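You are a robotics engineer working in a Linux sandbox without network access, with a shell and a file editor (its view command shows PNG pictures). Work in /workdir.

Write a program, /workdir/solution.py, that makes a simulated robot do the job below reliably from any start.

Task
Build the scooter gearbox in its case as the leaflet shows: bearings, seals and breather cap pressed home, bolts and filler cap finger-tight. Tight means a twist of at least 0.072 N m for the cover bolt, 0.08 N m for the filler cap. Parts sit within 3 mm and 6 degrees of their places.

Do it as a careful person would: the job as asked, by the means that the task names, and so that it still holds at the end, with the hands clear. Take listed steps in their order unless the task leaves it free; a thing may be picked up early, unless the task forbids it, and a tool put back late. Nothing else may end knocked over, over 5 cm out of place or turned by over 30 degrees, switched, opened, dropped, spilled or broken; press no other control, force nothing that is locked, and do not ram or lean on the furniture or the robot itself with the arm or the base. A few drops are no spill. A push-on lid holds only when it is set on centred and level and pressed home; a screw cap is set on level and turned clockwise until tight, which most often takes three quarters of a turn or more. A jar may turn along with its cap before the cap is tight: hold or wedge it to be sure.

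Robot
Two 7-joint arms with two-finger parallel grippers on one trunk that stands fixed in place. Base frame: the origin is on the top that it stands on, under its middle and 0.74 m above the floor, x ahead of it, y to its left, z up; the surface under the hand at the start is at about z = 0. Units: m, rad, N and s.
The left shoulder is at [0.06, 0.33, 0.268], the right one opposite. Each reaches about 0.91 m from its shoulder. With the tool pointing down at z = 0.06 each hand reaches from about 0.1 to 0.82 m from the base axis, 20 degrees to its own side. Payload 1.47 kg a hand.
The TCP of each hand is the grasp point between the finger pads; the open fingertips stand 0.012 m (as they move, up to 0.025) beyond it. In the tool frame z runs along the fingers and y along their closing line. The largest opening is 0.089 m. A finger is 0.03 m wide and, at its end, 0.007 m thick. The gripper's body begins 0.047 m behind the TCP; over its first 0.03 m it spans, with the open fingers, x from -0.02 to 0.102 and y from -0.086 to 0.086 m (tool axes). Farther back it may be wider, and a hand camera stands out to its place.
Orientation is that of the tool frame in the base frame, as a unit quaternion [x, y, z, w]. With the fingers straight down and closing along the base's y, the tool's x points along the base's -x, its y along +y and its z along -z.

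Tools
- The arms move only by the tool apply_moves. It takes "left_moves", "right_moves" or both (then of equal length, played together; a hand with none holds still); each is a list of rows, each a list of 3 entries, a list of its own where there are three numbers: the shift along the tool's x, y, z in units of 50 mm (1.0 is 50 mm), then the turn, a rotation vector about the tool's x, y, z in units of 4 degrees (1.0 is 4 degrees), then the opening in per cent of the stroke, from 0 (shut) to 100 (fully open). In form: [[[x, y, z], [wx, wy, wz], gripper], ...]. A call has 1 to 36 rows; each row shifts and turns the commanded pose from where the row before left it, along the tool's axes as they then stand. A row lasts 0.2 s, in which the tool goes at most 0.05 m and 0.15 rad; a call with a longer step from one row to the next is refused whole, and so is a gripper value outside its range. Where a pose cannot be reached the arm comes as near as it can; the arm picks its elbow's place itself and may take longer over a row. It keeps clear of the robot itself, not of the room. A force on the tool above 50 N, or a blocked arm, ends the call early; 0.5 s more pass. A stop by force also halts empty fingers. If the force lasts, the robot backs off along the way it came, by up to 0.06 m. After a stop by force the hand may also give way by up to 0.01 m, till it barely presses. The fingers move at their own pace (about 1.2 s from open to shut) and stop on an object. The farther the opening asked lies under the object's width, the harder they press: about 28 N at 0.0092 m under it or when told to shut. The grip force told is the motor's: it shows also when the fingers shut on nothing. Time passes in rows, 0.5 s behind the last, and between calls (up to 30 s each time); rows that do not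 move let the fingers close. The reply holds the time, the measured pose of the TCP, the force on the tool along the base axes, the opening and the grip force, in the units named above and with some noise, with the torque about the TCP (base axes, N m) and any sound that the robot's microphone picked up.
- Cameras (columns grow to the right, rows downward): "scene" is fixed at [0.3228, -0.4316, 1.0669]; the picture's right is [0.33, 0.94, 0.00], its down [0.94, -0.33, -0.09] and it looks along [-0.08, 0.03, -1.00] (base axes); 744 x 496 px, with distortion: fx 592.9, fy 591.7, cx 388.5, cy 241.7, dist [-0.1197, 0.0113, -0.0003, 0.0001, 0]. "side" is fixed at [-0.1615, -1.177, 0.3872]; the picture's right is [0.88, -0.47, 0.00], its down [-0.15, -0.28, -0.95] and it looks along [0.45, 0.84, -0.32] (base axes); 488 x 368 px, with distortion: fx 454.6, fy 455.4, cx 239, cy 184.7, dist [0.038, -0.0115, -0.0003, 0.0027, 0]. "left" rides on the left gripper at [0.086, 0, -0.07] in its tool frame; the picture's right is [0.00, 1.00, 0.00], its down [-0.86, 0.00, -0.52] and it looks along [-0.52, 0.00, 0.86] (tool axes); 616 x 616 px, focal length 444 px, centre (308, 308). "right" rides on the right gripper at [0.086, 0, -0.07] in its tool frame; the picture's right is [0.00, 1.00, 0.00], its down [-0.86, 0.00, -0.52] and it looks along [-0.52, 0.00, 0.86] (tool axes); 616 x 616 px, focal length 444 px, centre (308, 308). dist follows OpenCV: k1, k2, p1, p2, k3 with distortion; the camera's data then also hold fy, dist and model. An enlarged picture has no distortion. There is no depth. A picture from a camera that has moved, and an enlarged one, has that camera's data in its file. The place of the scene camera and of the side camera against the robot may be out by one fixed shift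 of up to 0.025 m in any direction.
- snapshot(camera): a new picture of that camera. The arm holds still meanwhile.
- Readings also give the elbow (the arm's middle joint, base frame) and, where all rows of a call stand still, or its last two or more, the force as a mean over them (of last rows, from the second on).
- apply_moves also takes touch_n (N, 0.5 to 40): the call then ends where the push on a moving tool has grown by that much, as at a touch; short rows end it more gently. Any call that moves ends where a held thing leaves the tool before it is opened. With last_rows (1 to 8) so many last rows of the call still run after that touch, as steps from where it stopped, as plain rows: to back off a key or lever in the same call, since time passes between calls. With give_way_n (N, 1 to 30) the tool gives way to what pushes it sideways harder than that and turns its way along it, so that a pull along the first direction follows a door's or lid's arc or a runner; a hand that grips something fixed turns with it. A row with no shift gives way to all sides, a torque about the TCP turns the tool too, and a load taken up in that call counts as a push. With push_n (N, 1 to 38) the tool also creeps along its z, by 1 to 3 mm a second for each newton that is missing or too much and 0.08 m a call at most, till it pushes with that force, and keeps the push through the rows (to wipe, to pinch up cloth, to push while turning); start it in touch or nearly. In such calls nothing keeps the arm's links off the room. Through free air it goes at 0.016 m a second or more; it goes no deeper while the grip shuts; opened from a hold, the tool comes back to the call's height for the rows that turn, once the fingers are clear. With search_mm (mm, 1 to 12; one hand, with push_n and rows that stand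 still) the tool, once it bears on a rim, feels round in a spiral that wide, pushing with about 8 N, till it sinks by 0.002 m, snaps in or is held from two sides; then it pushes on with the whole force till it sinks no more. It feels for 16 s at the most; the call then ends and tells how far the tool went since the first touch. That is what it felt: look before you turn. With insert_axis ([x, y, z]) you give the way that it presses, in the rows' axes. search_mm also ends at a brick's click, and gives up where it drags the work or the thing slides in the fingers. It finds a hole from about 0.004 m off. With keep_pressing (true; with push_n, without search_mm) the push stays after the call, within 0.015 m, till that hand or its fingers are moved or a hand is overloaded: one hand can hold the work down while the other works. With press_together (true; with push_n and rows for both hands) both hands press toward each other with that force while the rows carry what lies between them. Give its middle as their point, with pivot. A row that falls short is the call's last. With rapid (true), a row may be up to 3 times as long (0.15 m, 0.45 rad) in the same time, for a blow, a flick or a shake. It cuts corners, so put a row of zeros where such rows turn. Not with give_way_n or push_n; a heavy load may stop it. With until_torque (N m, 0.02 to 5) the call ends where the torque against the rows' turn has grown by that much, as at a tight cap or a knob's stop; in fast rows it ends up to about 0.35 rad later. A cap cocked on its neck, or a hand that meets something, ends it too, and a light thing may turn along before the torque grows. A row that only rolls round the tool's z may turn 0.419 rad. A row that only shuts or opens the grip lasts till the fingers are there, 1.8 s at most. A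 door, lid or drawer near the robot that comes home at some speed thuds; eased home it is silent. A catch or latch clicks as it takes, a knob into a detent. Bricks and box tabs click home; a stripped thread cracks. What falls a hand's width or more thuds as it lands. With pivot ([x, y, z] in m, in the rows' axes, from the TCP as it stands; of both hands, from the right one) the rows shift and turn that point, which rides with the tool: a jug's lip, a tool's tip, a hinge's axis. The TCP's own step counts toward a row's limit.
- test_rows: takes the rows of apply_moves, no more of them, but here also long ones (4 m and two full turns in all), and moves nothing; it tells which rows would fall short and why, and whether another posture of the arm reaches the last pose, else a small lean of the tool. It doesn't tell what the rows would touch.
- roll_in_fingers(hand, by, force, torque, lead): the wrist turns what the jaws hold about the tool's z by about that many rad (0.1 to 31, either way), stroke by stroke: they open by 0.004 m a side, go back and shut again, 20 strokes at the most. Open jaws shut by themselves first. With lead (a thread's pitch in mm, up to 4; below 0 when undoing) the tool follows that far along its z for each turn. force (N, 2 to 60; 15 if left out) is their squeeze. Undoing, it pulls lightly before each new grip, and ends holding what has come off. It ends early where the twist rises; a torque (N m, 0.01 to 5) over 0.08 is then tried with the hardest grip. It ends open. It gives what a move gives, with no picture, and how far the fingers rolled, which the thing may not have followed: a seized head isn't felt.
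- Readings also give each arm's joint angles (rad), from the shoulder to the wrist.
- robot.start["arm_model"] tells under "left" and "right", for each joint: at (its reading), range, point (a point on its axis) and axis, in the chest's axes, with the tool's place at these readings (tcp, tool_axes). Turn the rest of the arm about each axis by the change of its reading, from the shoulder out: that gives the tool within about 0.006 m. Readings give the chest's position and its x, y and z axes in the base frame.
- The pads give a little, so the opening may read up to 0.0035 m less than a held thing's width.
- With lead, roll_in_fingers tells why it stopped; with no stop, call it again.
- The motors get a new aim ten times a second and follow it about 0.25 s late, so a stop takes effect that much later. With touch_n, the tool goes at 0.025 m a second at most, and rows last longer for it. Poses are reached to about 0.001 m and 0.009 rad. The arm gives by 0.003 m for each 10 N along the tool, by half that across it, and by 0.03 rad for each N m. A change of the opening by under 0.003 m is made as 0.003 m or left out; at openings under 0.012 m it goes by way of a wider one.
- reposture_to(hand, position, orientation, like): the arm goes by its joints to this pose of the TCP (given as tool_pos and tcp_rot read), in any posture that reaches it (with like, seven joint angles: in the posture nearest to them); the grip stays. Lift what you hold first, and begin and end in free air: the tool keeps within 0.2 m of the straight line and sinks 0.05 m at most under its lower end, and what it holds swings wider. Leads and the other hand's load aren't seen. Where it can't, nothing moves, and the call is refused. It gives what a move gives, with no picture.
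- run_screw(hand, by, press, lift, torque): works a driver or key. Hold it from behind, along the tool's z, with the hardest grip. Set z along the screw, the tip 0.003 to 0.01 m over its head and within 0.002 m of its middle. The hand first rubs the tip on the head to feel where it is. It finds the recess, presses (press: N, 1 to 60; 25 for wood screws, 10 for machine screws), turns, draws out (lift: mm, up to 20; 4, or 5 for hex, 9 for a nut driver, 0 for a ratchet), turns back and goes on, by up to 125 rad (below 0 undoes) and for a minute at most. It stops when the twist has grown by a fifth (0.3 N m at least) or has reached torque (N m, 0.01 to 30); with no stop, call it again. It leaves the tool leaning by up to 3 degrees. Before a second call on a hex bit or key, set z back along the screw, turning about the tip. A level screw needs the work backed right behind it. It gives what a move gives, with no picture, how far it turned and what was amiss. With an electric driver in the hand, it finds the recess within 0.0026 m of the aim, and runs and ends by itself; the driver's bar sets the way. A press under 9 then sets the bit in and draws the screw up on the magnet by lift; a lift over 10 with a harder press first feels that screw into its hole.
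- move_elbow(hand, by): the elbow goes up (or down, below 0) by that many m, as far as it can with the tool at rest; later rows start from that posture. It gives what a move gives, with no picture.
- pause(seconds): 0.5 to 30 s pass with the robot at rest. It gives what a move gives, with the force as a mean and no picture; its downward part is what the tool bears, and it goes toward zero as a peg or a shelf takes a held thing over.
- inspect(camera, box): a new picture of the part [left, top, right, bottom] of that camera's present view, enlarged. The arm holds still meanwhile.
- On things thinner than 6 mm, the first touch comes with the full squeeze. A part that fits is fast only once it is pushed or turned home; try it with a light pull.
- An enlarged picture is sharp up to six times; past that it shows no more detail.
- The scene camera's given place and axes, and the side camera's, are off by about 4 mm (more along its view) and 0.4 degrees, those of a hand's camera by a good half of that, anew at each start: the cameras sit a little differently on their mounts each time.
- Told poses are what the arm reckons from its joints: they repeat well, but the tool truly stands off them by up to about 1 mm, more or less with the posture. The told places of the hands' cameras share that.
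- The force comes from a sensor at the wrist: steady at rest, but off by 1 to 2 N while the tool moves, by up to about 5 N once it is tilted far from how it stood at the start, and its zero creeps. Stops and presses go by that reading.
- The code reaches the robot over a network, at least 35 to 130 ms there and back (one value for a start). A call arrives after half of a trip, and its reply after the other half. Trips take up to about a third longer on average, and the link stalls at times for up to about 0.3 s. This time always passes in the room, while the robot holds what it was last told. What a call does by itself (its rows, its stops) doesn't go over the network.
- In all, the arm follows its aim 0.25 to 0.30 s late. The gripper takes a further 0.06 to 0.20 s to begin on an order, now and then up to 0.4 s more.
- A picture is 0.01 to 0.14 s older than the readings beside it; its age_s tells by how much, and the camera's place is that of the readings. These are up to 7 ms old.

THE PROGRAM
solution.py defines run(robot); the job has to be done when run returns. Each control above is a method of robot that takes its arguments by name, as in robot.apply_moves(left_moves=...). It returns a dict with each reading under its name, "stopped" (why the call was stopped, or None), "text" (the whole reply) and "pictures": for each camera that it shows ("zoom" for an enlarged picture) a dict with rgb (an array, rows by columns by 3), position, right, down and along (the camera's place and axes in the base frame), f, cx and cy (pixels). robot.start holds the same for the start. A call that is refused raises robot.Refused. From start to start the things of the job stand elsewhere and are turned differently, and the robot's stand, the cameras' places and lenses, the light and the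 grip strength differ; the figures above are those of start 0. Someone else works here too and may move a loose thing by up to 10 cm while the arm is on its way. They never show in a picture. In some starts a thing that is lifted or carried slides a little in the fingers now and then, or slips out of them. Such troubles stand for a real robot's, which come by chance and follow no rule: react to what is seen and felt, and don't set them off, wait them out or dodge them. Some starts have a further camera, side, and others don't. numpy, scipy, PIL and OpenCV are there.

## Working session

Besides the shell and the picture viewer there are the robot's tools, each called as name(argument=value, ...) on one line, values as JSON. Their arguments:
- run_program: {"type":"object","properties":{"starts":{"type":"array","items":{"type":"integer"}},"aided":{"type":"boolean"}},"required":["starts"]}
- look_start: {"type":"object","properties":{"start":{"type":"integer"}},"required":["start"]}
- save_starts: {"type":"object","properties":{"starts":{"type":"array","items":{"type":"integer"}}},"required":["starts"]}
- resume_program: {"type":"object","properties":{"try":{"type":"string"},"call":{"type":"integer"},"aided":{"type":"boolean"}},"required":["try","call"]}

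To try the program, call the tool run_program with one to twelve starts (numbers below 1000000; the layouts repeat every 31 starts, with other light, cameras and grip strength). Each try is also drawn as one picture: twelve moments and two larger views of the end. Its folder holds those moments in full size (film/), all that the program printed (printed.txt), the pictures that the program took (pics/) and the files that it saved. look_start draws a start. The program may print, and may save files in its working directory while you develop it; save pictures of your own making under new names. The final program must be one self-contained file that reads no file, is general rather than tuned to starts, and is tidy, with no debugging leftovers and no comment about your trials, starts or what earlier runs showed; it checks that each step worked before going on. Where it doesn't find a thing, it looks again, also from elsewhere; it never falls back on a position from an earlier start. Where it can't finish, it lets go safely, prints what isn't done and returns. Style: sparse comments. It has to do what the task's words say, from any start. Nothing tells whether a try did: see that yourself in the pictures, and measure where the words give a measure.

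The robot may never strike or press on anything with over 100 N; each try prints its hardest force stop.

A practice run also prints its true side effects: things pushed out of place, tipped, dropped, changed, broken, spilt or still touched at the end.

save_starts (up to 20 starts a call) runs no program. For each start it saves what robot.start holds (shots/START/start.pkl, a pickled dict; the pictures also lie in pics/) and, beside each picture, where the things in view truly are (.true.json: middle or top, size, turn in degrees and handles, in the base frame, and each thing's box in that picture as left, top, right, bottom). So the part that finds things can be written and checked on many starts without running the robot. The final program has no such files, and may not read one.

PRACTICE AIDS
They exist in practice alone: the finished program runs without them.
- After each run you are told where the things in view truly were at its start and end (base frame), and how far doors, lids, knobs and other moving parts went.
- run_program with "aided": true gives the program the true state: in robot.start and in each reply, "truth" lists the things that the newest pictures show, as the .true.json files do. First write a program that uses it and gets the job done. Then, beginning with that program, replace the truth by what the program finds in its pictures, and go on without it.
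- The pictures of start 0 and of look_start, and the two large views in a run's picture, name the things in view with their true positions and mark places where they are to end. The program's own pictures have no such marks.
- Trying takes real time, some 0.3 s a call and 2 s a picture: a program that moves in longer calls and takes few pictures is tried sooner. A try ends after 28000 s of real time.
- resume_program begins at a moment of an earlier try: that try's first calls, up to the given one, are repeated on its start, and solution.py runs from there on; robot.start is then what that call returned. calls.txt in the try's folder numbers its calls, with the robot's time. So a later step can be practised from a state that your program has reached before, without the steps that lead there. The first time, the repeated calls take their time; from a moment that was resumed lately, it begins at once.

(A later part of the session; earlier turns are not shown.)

run_program(starts=[810,811,812,813,814,815,816,817,818,819,820,821])

```text
start 810: the program ran to its end; ended at 1897 s after 1018 calls; force stops 0; side effects: none; picture: runs/061_start810/film.png
truly, at the start (base frame, m): input shaft middle [0.436, -0.334, 0.047], turned -100.0 degrees; countershaft middle [0.421, -0.418, 0.032], turned -100.0 degrees; output shaft middle [0.407, -0.502, 0.052], turned -100.0 degrees; final gear middle [0.238, -0.627, 0.011], turned -94.0 degrees; thrust washer middle [0.348, -0.591, 0.015], turned -104.0 degrees; hollow dowel middle [0.168, -0.754, 0.009], turned -73.0 degrees; hollow dowel middle [0.16, -0.612, 0.009], turned -83.0 degrees; case gasket middle [0.36, -0.117, 0.013], turned -79.0 degrees; gearbox cover middle [0.17, -0.163, 0.009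], turned -99.0 degrees; small ball bearing middle [0.091, -0.494, 0.005], turned -99.0 degrees; medium ball bearing middle [0.133, -0.683, 0.006], turned -69.0 degrees; large ball bearing middle [0.023, -0.671, 0.006], turned -119.0 degrees; cover bolt middle [0.411, -0.611, 0.018], turned -80.0 degrees; cover bolt middle [0.417, -0.647, 0.018], turned -80.0 degrees; cover bolt middle [0.423, -0.682, 0.018], turned -80.0 degrees; cover bolt middle [0.429, -0.718, 0.018], turned -80.0 degrees
truly, at the end (base frame, m): input shaft middle [0.24, -0.373, 0.059], turned -100.0 degrees; countershaft middle [0.24, -0.423, 0.045], turned -110.0 degrees; output shaft middle [0.24, -0.477, 0.066], turned -110.0 degrees; final gear middle [0.24, -0.477, 0.054], turned -70.0 degrees; thrust washer middle [0.24, -0.423, 0.059], turned -82.0 degrees; hollow dowel middle [0.179, -0.475, 0.065], turned -47.0 degrees; hollow dowel middle [0.298, -0.413, 0.065], turned -28.0 degrees; case gasket middle [0.239, -0.432, 0.065], turned -90.0 degrees; gearbox cover middle [0.239, -0.432, 0.074], turned -90.0 degrees; small ball bearing middle [0.24, -0.373, 0.021], turned -29.0 degrees; medium ball bearing middle [0.24, -0.423, 0.022], turned -14.0 degrees; large ball bearing middle [0.24, -0.477, 0.022], turned -60.0 degrees; cover bolt middle [0.205, -0.343, 0.064], turned -154.0 degrees; cover bolt middle [0.285, -0.518, 0.064], turned -73.0 degrees; cover bolt middle [0.195, -0.518, 0.064], turned 75.0 degrees; cover bolt middle [0.275, -0.343, 0.064], turned 43.0 degrees
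the medium bearing has been pushed askew in the fingers; starting over
The gearbox is assembled.

start 811: the program ran to its end; ended at 1961 s after 963 calls; force stops 0; side effects: none; picture: runs/061_start811/film.png
truly, at the start (base frame, m): input shaft middle [0.409, -0.348, 0.047], turned -96.0 degrees; countershaft middle [0.401, -0.432, 0.032], turned -96.0 degrees; output shaft middle [0.393, -0.517, 0.052], turned -96.0 degrees; final gear middle [0.248, -0.641, 0.011], turned -70.0 degrees; thrust washer middle [0.348, -0.602, 0.015], turned -86.0 degrees; hollow dowel middle [0.213, -0.725, 0.009], turned -108.0 degrees; hollow dowel middle [0.286, -0.724, 0.009], turned -74.0 degrees; case gasket middle [0.361, -0.119, 0.013], turned -79.0 degrees; gearbox cover middle [0.179, -0.164, 0.009], turned -93.0 degrees; small ball bearing middle [0.023, -0.497, 0.005], turned -113.0 degrees; medium ball bearing middle [0.127, -0.682, 0.006], turned -116.0 degrees; large ball bearing middle [0.054, -0.651, 0.006], turned -65.0 degrees; cover bolt middle [0.414, -0.602, 0.018], turned -89.0 degrees; cover bolt middle [0.415, -0.638, 0.018], turned -89.0 degrees; cover bolt middle [0.416, -0.674, 0.018], turned -89.0 degrees; cover bolt middle [0.416, -0.71, 0.018], turned -89.0 degrees
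truly, at the end (base frame, m): input shaft middle [0.24, -0.373, 0.059], turned -105.0 degrees; countershaft middle [0.24, -0.423, 0.045], turned -110.0 degrees; output shaft middle [0.24, -0.477, 0.066], turned -106.0 degrees; final gear middle [0.24, -0.477, 0.054], turned -49.0 degrees; thrust washer middle [0.24, -0.423, 0.059], turned -81.0 degrees; hollow dowel middle [0.298, -0.413, 0.065], turned -73.0 degrees; hollow dowel middle [0.179, -0.475, 0.065], turned -79.0 degrees; case gasket middle [0.239, -0.432, 0.065], turned -90.0 degrees; gearbox cover middle [0.238, -0.432, 0.074], turned -90.0 degrees; small ball bearing middle [0.24, -0.373, 0.021], turned -22.0 degrees; medium ball bearing middle [0.24, -0.423, 0.022], turned -65.0 degrees; large ball bearing middle [0.24, -0.477, 0.022], turned -14.0 degrees; cover bolt middle [0.205, -0.343, 0.064], turned -96.0 degrees; cover bolt middle [0.285, -0.518, 0.064], turned 110.0 degrees; cover bolt middle [0.195, -0.518, 0.064], turned -71.0 degrees; cover bolt middle [0.275, -0.343, 0.064], turned 153.0 degrees
The gearbox is assembled.

start 812: the program ran to its end; ended at 1838 s after 975 calls; force stops 0; side effects: none; picture: runs/061_start812/film.png
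truly, at the start (base frame, m): input shaft middle [0.416, -0.34, 0.047], turned -76.0 degrees; countershaft middle [0.437, -0.423, 0.032], turned -76.0 degrees; output shaft middle [0.458, -0.505, 0.052], turned -76.0 degrees; final gear middle [0.285, -0.608, 0.011], turned -93.0 degrees; thrust washer middle [0.467, -0.593, 0.015], turned -82.0 degrees; hollow dowel middle [0.255, -0.717, 0.009], turned -68.0 degrees; hollow dowel middle [0.226, -0.679, 0.009], turned -62.0 degrees; case gasket middle [0.428, -0.163, 0.013], turned -95.0 degrees; gearbox cover middle [0.227, -0.181, 0.009], turned -81.0 degrees; small ball bearing middle [0.178, -0.51, 0.005], turned -81.0 degrees; medium ball bearing middle [0.144, -0.664, 0.006], turned -104.0 degrees; large ball bearing middle [0.182, -0.735, 0.006], turned -109.0 degrees; cover bolt middle [0.463, -0.665, 0.018], turned -91.0 degrees; cover bolt middle [0.462, -0.701, 0.018], turned -91.0 degrees; cover bolt middle [0.462, -0.737, 0.018], turned -91.0 degrees; cover bolt middle [0.461, -0.773, 0.018], turned -91.0 degrees
truly, at the end (base frame, m): input shaft middle [0.29, -0.373, 0.059], turned -85.0 degrees; countershaft middle [0.29, -0.423, 0.045], turned -90.0 degrees; output shaft middle [0.29, -0.477, 0.066], turned -86.0 degrees; final gear middle [0.29, -0.477, 0.054], turned -71.0 degrees; thrust washer middle [0.29, -0.423, 0.059], turned -98.0 degrees; hollow dowel middle [0.229, -0.475, 0.065], turned -43.0 degrees; hollow dowel middle [0.348, -0.413, 0.065], turned -17.0 degrees; case gasket middle [0.289, -0.432, 0.065], turned -90.0 degrees; gearbox cover middle [0.289, -0.432, 0.074], turned -90.0 degrees; small ball bearing middle [0.29, -0.373, 0.021], turned -20.0 degrees; medium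 ball bearing middle [0.29, -0.423, 0.022], turned -55.0 degrees; large ball bearing middle [0.29, -0.477, 0.022], turned -68.0 degrees; cover bolt middle [0.255, -0.343, 0.064], turned -92.0 degrees; cover bolt middle [0.335, -0.518, 0.064], turned -48.0 degrees; cover bolt middle [0.245, -0.518, 0.064], turned 87.0 degrees; cover bolt middle [0.325, -0.343, 0.064], turned 142.0 degrees
the output seal is no longer where it was; starting over
The gearbox is assembled.

start 813: the program ran to its end; ended at 2971 s after 1477 calls; force stops 0; side effects: none; picture: runs/061_start813/film.png
truly, at the start (base frame, m): input shaft middle [0.385, -0.353, 0.047], turned -77.0 degrees; countershaft middle [0.405, -0.435, 0.032], turned -77.0 degrees; output shaft middle [0.425, -0.518, 0.052], turned -77.0 degrees; final gear middle [0.236, -0.642, 0.011], turned -72.0 degrees; thrust washer middle [0.354, -0.595, 0.015], turned -99.0 degrees; hollow dowel middle [0.238, -0.725, 0.009], turned -80.0 degrees; hollow dowel middle [0.321, -0.728, 0.009], turned -107.0 degrees; case gasket middle [0.339, -0.105, 0.013], turned -89.0 degrees; gearbox cover middle [0.122, -0.148, 0.009], turned -91.0 degrees; small ball bearing middle [0.128, -0.544, 0.005], turned -106.0 degrees; medium ball bearing middle [0.066, -0.597, 0.006], turned -89.0 degrees; large ball bearing middle [0.059, -0.656, 0.006], turned -96.0 degrees; cover bolt middle [0.412, -0.606, 0.018], turned -87.0 degrees; cover bolt middle [0.414, -0.642, 0.018], turned -87.0 degrees; cover bolt middle [0.416, -0.678, 0.018], turned -87.0 degrees; cover bolt middle [0.418, -0.714, 0.018], turned -87.0 degrees
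truly, at the end (base frame, m): input shaft middle [0.24, -0.373, 0.059], turned -87.0 degrees; countershaft middle [0.24, -0.423, 0.045], turned -90.0 degrees; output shaft middle [0.24, -0.477, 0.066], turned -87.0 degrees; final gear middle [0.24, -0.477, 0.054], turned -50.0 degrees; thrust washer middle [0.24, -0.423, 0.059], turned -98.0 degrees; hollow dowel middle [0.298, -0.413, 0.065], turned 5.0 degrees; hollow dowel middle [0.179, -0.475, 0.065], turned -112.0 degrees; case gasket middle [0.239, -0.432, 0.065], turned -90.0 degrees; gearbox cover middle [0.239, -0.432, 0.074], turned -90.0 degrees; small ball bearing middle [0.24, -0.373, 0.021], turned -44.0 degrees; medium ball bearing middle [0.24, -0.423, 0.022], turned -50.0 degrees; large ball bearing middle [0.24, -0.477, 0.022], turned -141.0 degrees; cover bolt middle [0.205, -0.343, 0.064], turned -152.0 degrees; cover bolt middle [0.285, -0.518, 0.064], turned -50.0 degrees; cover bolt middle [0.195, -0.518, 0.064], turned -83.0 degrees; cover bolt middle [0.139, -0.618, 0.007], turned 167.0 degrees
the part slipped out of the fingers; starting over
the part slipped out of the fingers; starting over
the fingers missed the bolt; starting over
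the bolt had to be set right; starting over
the bolt had to be set right; starting over
the part slipped out of the fingers; starting over
the bolt had to be set right; starting over
Stopped: the bolt is nowhere to be seen. Not fitted: bolt, output seal, input seal, breather cap, filler cap.

start 814: the program ran to its end; ended at 1961 s after 976 calls; force stops 0; side effects: none; picture: runs/061_start814/film.png
truly, at the start (base frame, m): input shaft middle [0.396, -0.318, 0.047], turned -99.0 degrees; countershaft middle [0.384, -0.402, 0.032], turned -99.0 degrees; output shaft middle [0.371, -0.486, 0.052], turned -99.0 degrees; final gear middle [0.255, -0.629, 0.011], turned -92.0 degrees; thrust washer middle [0.358, -0.577, 0.015], turned -96.0 degrees; hollow dowel middle [0.153, -0.705, 0.009], turned -87.0 degrees; hollow dowel middle [0.205, -0.708, 0.009], turned -100.0 degrees; case gasket middle [0.367, -0.17, 0.013], turned -91.0 degrees; gearbox cover middle [0.15, -0.144, 0.009], turned -99.0 degrees; small ball bearing middle [0.04, -0.525, 0.005], turned -102.0 degrees; medium ball bearing middle [0.132, -0.649, 0.006], turned -88.0 degrees; large ball bearing middle [0.118, -0.752, 0.006], turned -92.0 degrees; cover bolt middle [0.414, -0.562, 0.018], turned -91.0 degrees; cover bolt middle [0.414, -0.598, 0.018], turned -91.0 degrees; cover bolt middle [0.413, -0.634, 0.018], turned -91.0 degrees; cover bolt middle [0.412, -0.67, 0.018], turned -91.0 degrees
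truly, at the end (base frame, m): input shaft middle [0.24, -0.373, 0.059], turned -121.0 degrees; countershaft middle [0.24, -0.423, 0.045], turned -110.0 degrees; output shaft middle [0.24, -0.477, 0.066], turned -108.0 degrees; final gear middle [0.24, -0.477, 0.054], turned -79.0 degrees; thrust washer middle [0.24, -0.423, 0.059], turned -83.0 degrees; hollow dowel middle [0.298, -0.413, 0.065], turned -33.0 degrees; hollow dowel middle [0.179, -0.475, 0.065], turned -85.0 degrees; case gasket middle [0.239, -0.432, 0.065], turned -90.0 degrees; gearbox cover middle [0.239, -0.432, 0.074], turned -90.0 degrees; small ball bearing middle [0.24, -0.373, 0.021], turned -21.0 degrees; medium ball bearing middle [0.24, -0.423, 0.022], turned -47.0 degrees; large ball bearing middle [0.24, -0.477, 0.022], turned -52.0 degrees; cover bolt middle [0.205, -0.343, 0.064], turned -152.0 degrees; cover bolt middle [0.285, -0.518, 0.064], turned 108.0 degrees; cover bolt middle [0.195, -0.518, 0.064], turned 77.0 degrees; cover bolt middle [0.275, -0.343, 0.064], turned -19.0 degrees
The gearbox is assembled.

start 815: the program ran to its end; ended at 1753 s after 949 calls; force stops 0; side effects: none; picture: runs/061_start815/film.png
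truly, at the start (base frame, m): input shaft middle [0.444, -0.337, 0.047], turned -90.0 degrees; countershaft middle [0.445, -0.422, 0.032], turned -90.0 degrees; output shaft middle [0.445, -0.507, 0.052], turned -90.0 degrees; final gear middle [0.3, -0.619, 0.011], turned -102.0 degrees; thrust washer middle [0.399, -0.598, 0.015], turned -83.0 degrees; hollow dowel middle [0.211, -0.641, 0.009], turned -95.0 degrees; hollow dowel middle [0.196, -0.739, 0.009], turned -59.0 degrees; case gasket middle [0.384, -0.112, 0.013], turned -88.0 degrees; gearbox cover middle [0.174, -0.143, 0.009], turned -54.0 degrees; small ball bearing middle [0.181, -0.529, 0.005], turned -101.0 degrees; medium ball bearing middle [0.074, -0.544, 0.006], turned -120.0 degrees; large ball bearing middle [0.13, -0.679, 0.006], turned -89.0 degrees; cover bolt middle [0.482, -0.631, 0.018], turned -80.0 degrees; cover bolt middle [0.489, -0.666, 0.018], turned -80.0 degrees; cover bolt middle [0.495, -0.702, 0.018], turned -80.0 degrees; cover bolt middle [0.501, -0.737, 0.018], turned -80.0 degrees
truly, at the end (base frame, m): input shaft middle [0.29, -0.373, 0.059], turned -101.0 degrees; countershaft middle [0.29, -0.423, 0.045], turned -101.0 degrees; output shaft middle [0.29, -0.477, 0.066], turned -100.0 degrees; final gear middle [0.29, -0.477, 0.054], turned -80.0 degrees; thrust washer middle [0.29, -0.423, 0.059], turned -88.0 degrees; hollow dowel middle [0.348, -0.413, 0.065], turned -50.0 degrees; hollow dowel middle [0.229, -0.475, 0.065], turned -24.0 degrees; case gasket middle [0.289, -0.432, 0.065], turned -90.0 degrees; gearbox cover middle [0.289, -0.432, 0.074], turned -90.0 degrees; small ball bearing middle [0.29, -0.373, 0.021], turned -50.0 degrees; medium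 ball bearing middle [0.29, -0.423, 0.022], turned -61.0 degrees; large ball bearing middle [0.29, -0.477, 0.022], turned -39.0 degrees; cover bolt middle [0.255, -0.343, 0.064], turned 130.0 degrees; cover bolt middle [0.335, -0.518, 0.064], turned 9.0 degrees; cover bolt middle [0.245, -0.518, 0.064], turned -18.0 degrees; cover bolt middle [0.325, -0.343, 0.064], turned 35.0 degrees
the filler cap is no longer where it was; starting over
The gearbox is assembled.

start 816: the program ran to its end; ended at 1963 s after 1033 calls; force stops 0; side effects: none; picture: runs/061_start816/film.png
truly, at the start (base frame, m): input shaft middle [0.432, -0.319, 0.047], turned -90.0 degrees; countershaft middle [0.432, -0.404, 0.032], turned -90.0 degrees; output shaft middle [0.432, -0.489, 0.052], turned -90.0 degrees; final gear middle [0.249, -0.618, 0.011], turned -102.0 degrees; thrust washer middle [0.355, -0.595, 0.015], turned -118.0 degrees; hollow dowel middle [0.151, -0.611, 0.009], turned -85.0 degrees; hollow dowel middle [0.189, -0.729, 0.009], turned -82.0 degrees; case gasket middle [0.39, -0.154, 0.013], turned -93.0 degrees; gearbox cover middle [0.211, -0.196, 0.009], turned -79.0 degrees; small ball bearing middle [0.065, -0.482, 0.005], turned -94.0 degrees; medium ball bearing middle [0.093, -0.587, 0.006], turned -112.0 degrees; large ball bearing middle [0.016, -0.626, 0.006], turned -94.0 degrees; cover bolt middle [0.417, -0.64, 0.018], turned -76.0 degrees; cover bolt middle [0.426, -0.675, 0.018], turned -76.0 degrees; cover bolt middle [0.435, -0.71, 0.018], turned -76.0 degrees; cover bolt middle [0.444, -0.745, 0.018], turned -76.0 degrees
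truly, at the end (base frame, m): input shaft middle [0.24, -0.373, 0.059], turned -109.0 degrees; countershaft middle [0.24, -0.423, 0.045], turned -90.0 degrees; output shaft middle [0.24, -0.477, 0.066], turned -100.0 degrees; final gear middle [0.24, -0.477, 0.054], turned -70.0 degrees; thrust washer middle [0.24, -0.423, 0.059], turned -97.0 degrees; hollow dowel middle [0.298, -0.413, 0.065], turned -30.0 degrees; hollow dowel middle [0.179, -0.475, 0.065], turned -57.0 degrees; case gasket middle [0.239, -0.432, 0.065], turned -90.0 degrees; gearbox cover middle [0.239, -0.432, 0.074], turned -90.0 degrees; small ball bearing middle [0.24, -0.373, 0.021], turned 61.0 degrees; medium ball bearing middle [0.24, -0.423, 0.022], turned -52.0 degrees; large ball bearing middle [0.24, -0.477, 0.022], turned -36.0 degrees; cover bolt middle [0.205, -0.343, 0.064], turned 89.0 degrees; cover bolt middle [0.285, -0.518, 0.064], turned 14.0 degrees; cover bolt middle [0.195, -0.518, 0.064], turned -107.0 degrees; cover bolt middle [0.275, -0.343, 0.064], turned 45.0 degrees
the part slipped out of the fingers; starting over
The small bearing is down in its seat, but was not heard to snap in.
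the fingers missed the final gear; starting over
The gearbox is assembled.

start 817: the program ran to its end; ended at 1743 s after 913 calls; force stops 0; side effects: none; picture: runs/061_start817/film.png
truly, at the start (base frame, m): input shaft middle [0.434, -0.336, 0.047], turned -86.0 degrees; countershaft middle [0.44, -0.421, 0.032], turned -86.0 degrees; output shaft middle [0.446, -0.506, 0.052], turned -86.0 degrees; final gear middle [0.294, -0.617, 0.011], turned -93.0 degrees; thrust washer middle [0.406, -0.58, 0.015], turned -98.0 degrees; hollow dowel middle [0.353, -0.696, 0.009], turned -119.0 degrees; hollow dowel middle [0.206, -0.64, 0.009], turned -91.0 degrees; case gasket middle [0.432, -0.177, 0.013], turned -92.0 degrees; gearbox cover middle [0.234, -0.186, 0.009], turned -96.0 degrees; small ball bearing middle [0.146, -0.521, 0.005], turned -84.0 degrees; medium ball bearing middle [0.142, -0.648, 0.006], turned -78.0 degrees; large ball bearing middle [0.213, -0.744, 0.006], turned -55.0 degrees; cover bolt middle [0.46, -0.588, 0.018], turned -90.0 degrees; cover bolt middle [0.46, -0.624, 0.018], turned -90.0 degrees; cover bolt middle [0.46, -0.66, 0.018], turned -90.0 degrees; cover bolt middle [0.46, -0.696, 0.018], turned -90.0 degrees
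truly, at the end (base frame, m): input shaft middle [0.29, -0.373, 0.059], turned -96.0 degrees; countershaft middle [0.29, -0.423, 0.045], turned -90.0 degrees; output shaft middle [0.29, -0.477, 0.066], turned -99.0 degrees; final gear middle [0.29, -0.477, 0.054], turned -80.0 degrees; thrust washer middle [0.29, -0.423, 0.059], turned -85.0 degrees; hollow dowel middle [0.229, -0.475, 0.065], turned -104.0 degrees; hollow dowel middle [0.348, -0.413, 0.065], turned -46.0 degrees; case gasket middle [0.289, -0.432, 0.065], turned -90.0 degrees; gearbox cover middle [0.289, -0.432, 0.074], turned -90.0 degrees; small ball bearing middle [0.29, -0.373, 0.021], turned -24.0 degrees; medium ball bearing middle [0.29, -0.423, 0.022], turned -26.0 degrees; large ball bearing middle [0.29, -0.477, 0.022], turned -13.0 degrees; cover bolt middle [0.255, -0.343, 0.064], turned 8.0 degrees; cover bolt middle [0.335, -0.518, 0.064], turned -164.0 degrees; cover bolt middle [0.245, -0.518, 0.064], turned -78.0 degrees; cover bolt middle [0.325, -0.343, 0.064], turned 159.0 degrees
The gearbox is assembled.

start 818: the program ran to its end; ended at 1825 s after 1015 calls; force stops 0; side effects: none; picture: runs/061_start818/film.png
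truly, at the start (base frame, m): input shaft middle [0.427, -0.325, 0.047], turned -70.0 degrees; countershaft middle [0.455, -0.405, 0.032], turned -70.0 degrees; output shaft middle [0.483, -0.486, 0.052], turned -70.0 degrees; final gear middle [0.312, -0.645, 0.011], turned -82.0 degrees; thrust washer middle [0.405, -0.594, 0.015], turned -88.0 degrees; hollow dowel middle [0.293, -0.728, 0.009], turned -90.0 degrees; hollow dowel middle [0.231, -0.741, 0.009], turned -90.0 degrees; case gasket middle [0.424, -0.123, 0.013], turned -99.0 degrees; gearbox cover middle [0.144, -0.16, 0.009], turned -79.0 degrees; small ball bearing middle [0.227, -0.61, 0.005], turned -64.0 degrees; medium ball bearing middle [0.078, -0.566, 0.006], turned -56.0 degrees; large ball bearing middle [0.122, -0.693, 0.006], turned -123.0 degrees; cover bolt middle [0.457, -0.61, 0.018], turned -90.0 degrees; cover bolt middle [0.456, -0.646, 0.018], turned -90.0 degrees; cover bolt middle [0.456, -0.682, 0.018], turned -90.0 degrees; cover bolt middle [0.456, -0.718, 0.018], turned -90.0 degrees
truly, at the end (base frame, m): input shaft middle [0.29, -0.373, 0.059], turned -80.0 degrees; countershaft middle [0.29, -0.423, 0.045], turned -80.0 degrees; output shaft middle [0.29, -0.477, 0.066], turned -70.0 degrees; final gear middle [0.291, -0.477, 0.054], turned -160.0 degrees; thrust washer middle [0.29, -0.423, 0.059], turned -96.0 degrees; hollow dowel middle [0.229, -0.475, 0.065], turned -165.0 degrees; hollow dowel middle [0.348, -0.413, 0.065], turned -35.0 degrees; case gasket middle [0.289, -0.432, 0.065], turned -90.0 degrees; gearbox cover middle [0.289, -0.432, 0.074], turned -90.0 degrees; small ball bearing middle [0.29, -0.373, 0.021], turned -5.0 degrees; medium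 ball bearing middle [0.29, -0.423, 0.022], turned 4.0 degrees; large ball bearing middle [0.29, -0.477, 0.022], turned -72.0 degrees; cover bolt middle [0.255, -0.343, 0.064], turned -96.0 degrees; cover bolt middle [0.335, -0.518, 0.064], turned -50.0 degrees; cover bolt middle [0.245, -0.518, 0.064], turned -80.0 degrees; cover bolt middle [0.325, -0.343, 0.064], turned -23.0 degrees
the countershaft has been pushed askew in the fingers; starting over
the part slipped out of the fingers; starting over
The gearbox is assembled.

start 819: the program ran to its end; ended at 1817 s after 937 calls; force stops 0; side effects: none; picture: runs/061_start819/film.png
truly, at the start (base frame, m): input shaft middle [0.42, -0.361, 0.047], turned -73.0 degrees; countershaft middle [0.445, -0.442, 0.032], turned -73.0 degrees; output shaft middle [0.47, -0.523, 0.052], turned -73.0 degrees; final gear middle [0.286, -0.636, 0.011], turned -77.0 degrees; thrust washer middle [0.408, -0.604, 0.015], turned -91.0 degrees; hollow dowel middle [0.239, -0.747, 0.009], turned -75.0 degrees; hollow dowel middle [0.306, -0.717, 0.009], turned -98.0 degrees; case gasket middle [0.416, -0.178, 0.013], turned -95.0 degrees; gearbox cover middle [0.22, -0.184, 0.009], turned -99.0 degrees; small ball bearing middle [0.126, -0.533, 0.005], turned -110.0 degrees; medium ball bearing middle [0.117, -0.594, 0.006], turned -80.0 degrees; large ball bearing middle [0.166, -0.736, 0.006], turned -91.0 degrees; cover bolt middle [0.451, -0.67, 0.018], turned -78.0 degrees; cover bolt middle [0.458, -0.705, 0.018], turned -78.0 degrees; cover bolt middle [0.466, -0.74, 0.018], turned -78.0 degrees; cover bolt middle [0.473, -0.775, 0.018], turned -78.0 degrees
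truly, at the end (base frame, m): input shaft middle [0.29, -0.373, 0.059], turned -81.0 degrees; countershaft middle [0.29, -0.423, 0.045], turned -80.0 degrees; output shaft middle [0.29, -0.477, 0.066], turned -82.0 degrees; final gear middle [0.29, -0.477, 0.054], turned -60.0 degrees; thrust washer middle [0.29, -0.423, 0.059], turned -97.0 degrees; hollow dowel middle [0.348, -0.413, 0.065], turned -20.0 degrees; hollow dowel middle [0.229, -0.475, 0.065], turned -93.0 degrees; case gasket middle [0.289, -0.432, 0.065], turned -90.0 degrees; gearbox cover middle [0.289, -0.432, 0.074], turned -90.0 degrees; small ball bearing middle [0.29, -0.373, 0.021], turned -62.0 degrees; medium ball bearing middle [0.29, -0.423, 0.022], turned -20.0 degrees; large ball bearing middle [0.29, -0.477, 0.022], turned -52.0 degrees; cover bolt middle [0.255, -0.343, 0.064], turned -92.0 degrees; cover bolt middle [0.335, -0.518, 0.064], turned -49.0 degrees; cover bolt middle [0.245, -0.518, 0.064], turned 92.0 degrees; cover bolt middle [0.325, -0.343, 0.064], turned 36.0 degrees
The gearbox is assembled.

start 820: the program ran to its end; ended at 1749 s after 923 calls; force stops 0; side effects: none; picture: runs/061_start820/film.png
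truly, at the start (base frame, m): input shaft middle [0.448, -0.309, 0.047], turned -97.0 degrees; countershaft middle [0.438, -0.393, 0.032], turned -97.0 degrees; output shaft middle [0.428, -0.477, 0.052], turned -97.0 degrees; final gear middle [0.287, -0.634, 0.011], turned -93.0 degrees; thrust washer middle [0.424, -0.584, 0.015], turned -54.0 degrees; hollow dowel middle [0.233, -0.734, 0.009], turned -83.0 degrees; hollow dowel middle [0.191, -0.753, 0.009], turned -86.0 degrees; case gasket middle [0.385, -0.128, 0.013], turned -94.0 degrees; gearbox cover middle [0.184, -0.14, 0.009], turned -65.0 degrees; small ball bearing middle [0.163, -0.487, 0.005], turned -95.0 degrees; medium ball bearing middle [0.09, -0.628, 0.006], turned -69.0 degrees; large ball bearing middle [0.093, -0.715, 0.006], turned -59.0 degrees; cover bolt middle [0.447, -0.65, 0.018], turned -84.0 degrees; cover bolt middle [0.451, -0.686, 0.018], turned -84.0 degrees; cover bolt middle [0.455, -0.722, 0.018], turned -84.0 degrees; cover bolt middle [0.458, -0.758, 0.018], turned -84.0 degrees
truly, at the end (base frame, m): input shaft middle [0.29, -0.373, 0.059], turned -103.0 degrees; countershaft middle [0.29, -0.423, 0.045], turned -110.0 degrees; output shaft middle [0.29, -0.477, 0.066], turned -106.0 degrees; final gear middle [0.29, -0.477, 0.054], turned -70.0 degrees; thrust washer middle [0.29, -0.423, 0.059], turned -91.0 degrees; hollow dowel middle [0.348, -0.413, 0.065], turned -48.0 degrees; hollow dowel middle [0.229, -0.475, 0.065], turned -50.0 degrees; case gasket middle [0.289, -0.432, 0.065], turned -90.0 degrees; gearbox cover middle [0.289, -0.431, 0.074], turned -90.0 degrees; small ball bearing middle [0.29, -0.373, 0.021], turned -43.0 degrees; medium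 ball bearing middle [0.29, -0.423, 0.022], turned -10.0 degrees; large ball bearing middle [0.29, -0.477, 0.022], turned -10.0 degrees; cover bolt middle [0.255, -0.343, 0.064], turned -88.0 degrees; cover bolt middle [0.335, -0.518, 0.064], turned 176.0 degrees; cover bolt middle [0.245, -0.518, 0.064], turned -65.0 degrees; cover bolt middle [0.325, -0.343, 0.064], turned -34.0 degrees
The gearbox is assembled.

start 821: the program ran to its end; ended at 2009 s after 1045 calls; force stops 0; side effects: none; picture: runs/061_start821/film.png
truly, at the start (base frame, m): input shaft middle [0.368, -0.35, 0.047], turned -74.0 degrees; countershaft middle [0.391, -0.432, 0.032], turned -74.0 degrees; output shaft middle [0.415, -0.513, 0.052], turned -74.0 degrees; final gear middle [0.264, -0.64, 0.011], turned -99.0 degrees; thrust washer middle [0.413, -0.604, 0.015], turned -98.0 degrees; hollow dowel middle [0.205, -0.751, 0.009], turned -95.0 degrees; hollow dowel middle [0.194, -0.685, 0.009], turned -97.0 degrees; case gasket middle [0.428, -0.156, 0.013], turned -89.0 degrees; gearbox cover middle [0.19, -0.151, 0.009], turned -89.0 degrees; small ball bearing middle [0.123, -0.571, 0.005], turned -79.0 degrees; medium ball bearing middle [0.149, -0.686, 0.006], turned -111.0 degrees; large ball bearing middle [0.126, -0.755, 0.006], turned -89.0 degrees; cover bolt middle [0.402, -0.666, 0.018], turned -87.0 degrees; cover bolt middle [0.404, -0.702, 0.018], turned -87.0 degrees; cover bolt middle [0.405, -0.738, 0.018], turned -87.0 degrees; cover bolt middle [0.407, -0.774, 0.018], turned -87.0 degrees
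truly, at the end (base frame, m): input shaft middle [0.24, -0.373, 0.059], turned -83.0 degrees; countershaft middle [0.24, -0.423, 0.045], turned -80.0 degrees; output shaft middle [0.24, -0.477, 0.066], turned -80.0 degrees; final gear middle [0.24, -0.477, 0.054], turned -77.0 degrees; thrust washer middle [0.24, -0.423, 0.059], turned -81.0 degrees; hollow dowel middle [0.179, -0.475, 0.065], turned -70.0 degrees; hollow dowel middle [0.298, -0.413, 0.065], turned -42.0 degrees; case gasket middle [0.239, -0.432, 0.065], turned -90.0 degrees; gearbox cover middle [0.239, -0.432, 0.074], turned -90.0 degrees; small ball bearing middle [0.24, -0.373, 0.021], turned -18.0 degrees; medium ball bearing middle [0.24, -0.423, 0.022], turned -51.0 degrees; large ball bearing middle [0.24, -0.477, 0.022], turned -49.0 degrees; cover bolt middle [0.205, -0.343, 0.064], turned -93.0 degrees; cover bolt middle [0.285, -0.518, 0.064], turned 109.0 degrees; cover bolt middle [0.195, -0.518, 0.064], turned 83.0 degrees; cover bolt middle [0.275, -0.343, 0.064], turned 166.0 degrees
the fingers missed the input seal; starting over
The gearbox is assembled.
```

```bash
cd /workdir && ls && ls runs 2>/dev/null | tail -30; wc -l src/*.py solution.py
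```

```text
dev
pics
runs
shots
solution.py
src
src_051
src_053
src_old
src_pre52
start0
053_start767
053_start768
053_start769
053_start770
053_start771
053_start772
053_start773
053_start775
053_start776
053_start777
053_start778
054_start769
055_start769
056_start769
057_start769
058_start769
059_start769
060_start769
061_start810
061_start811
061_start812
061_start813
061_start814
061_start815
061_start816
061_start817
061_start818
061_start819
061_start820
061_start821
    96 src/a_head.py
   211 src/b_parts.py
   395 src/c_vision.py
   277 src/d_hand.py
   312 src/e_bench.py
   667 src/f_job.py
    20 src/g_run.py
   119 src/z_dev.py
  1952 solution.py
  4049 total
```

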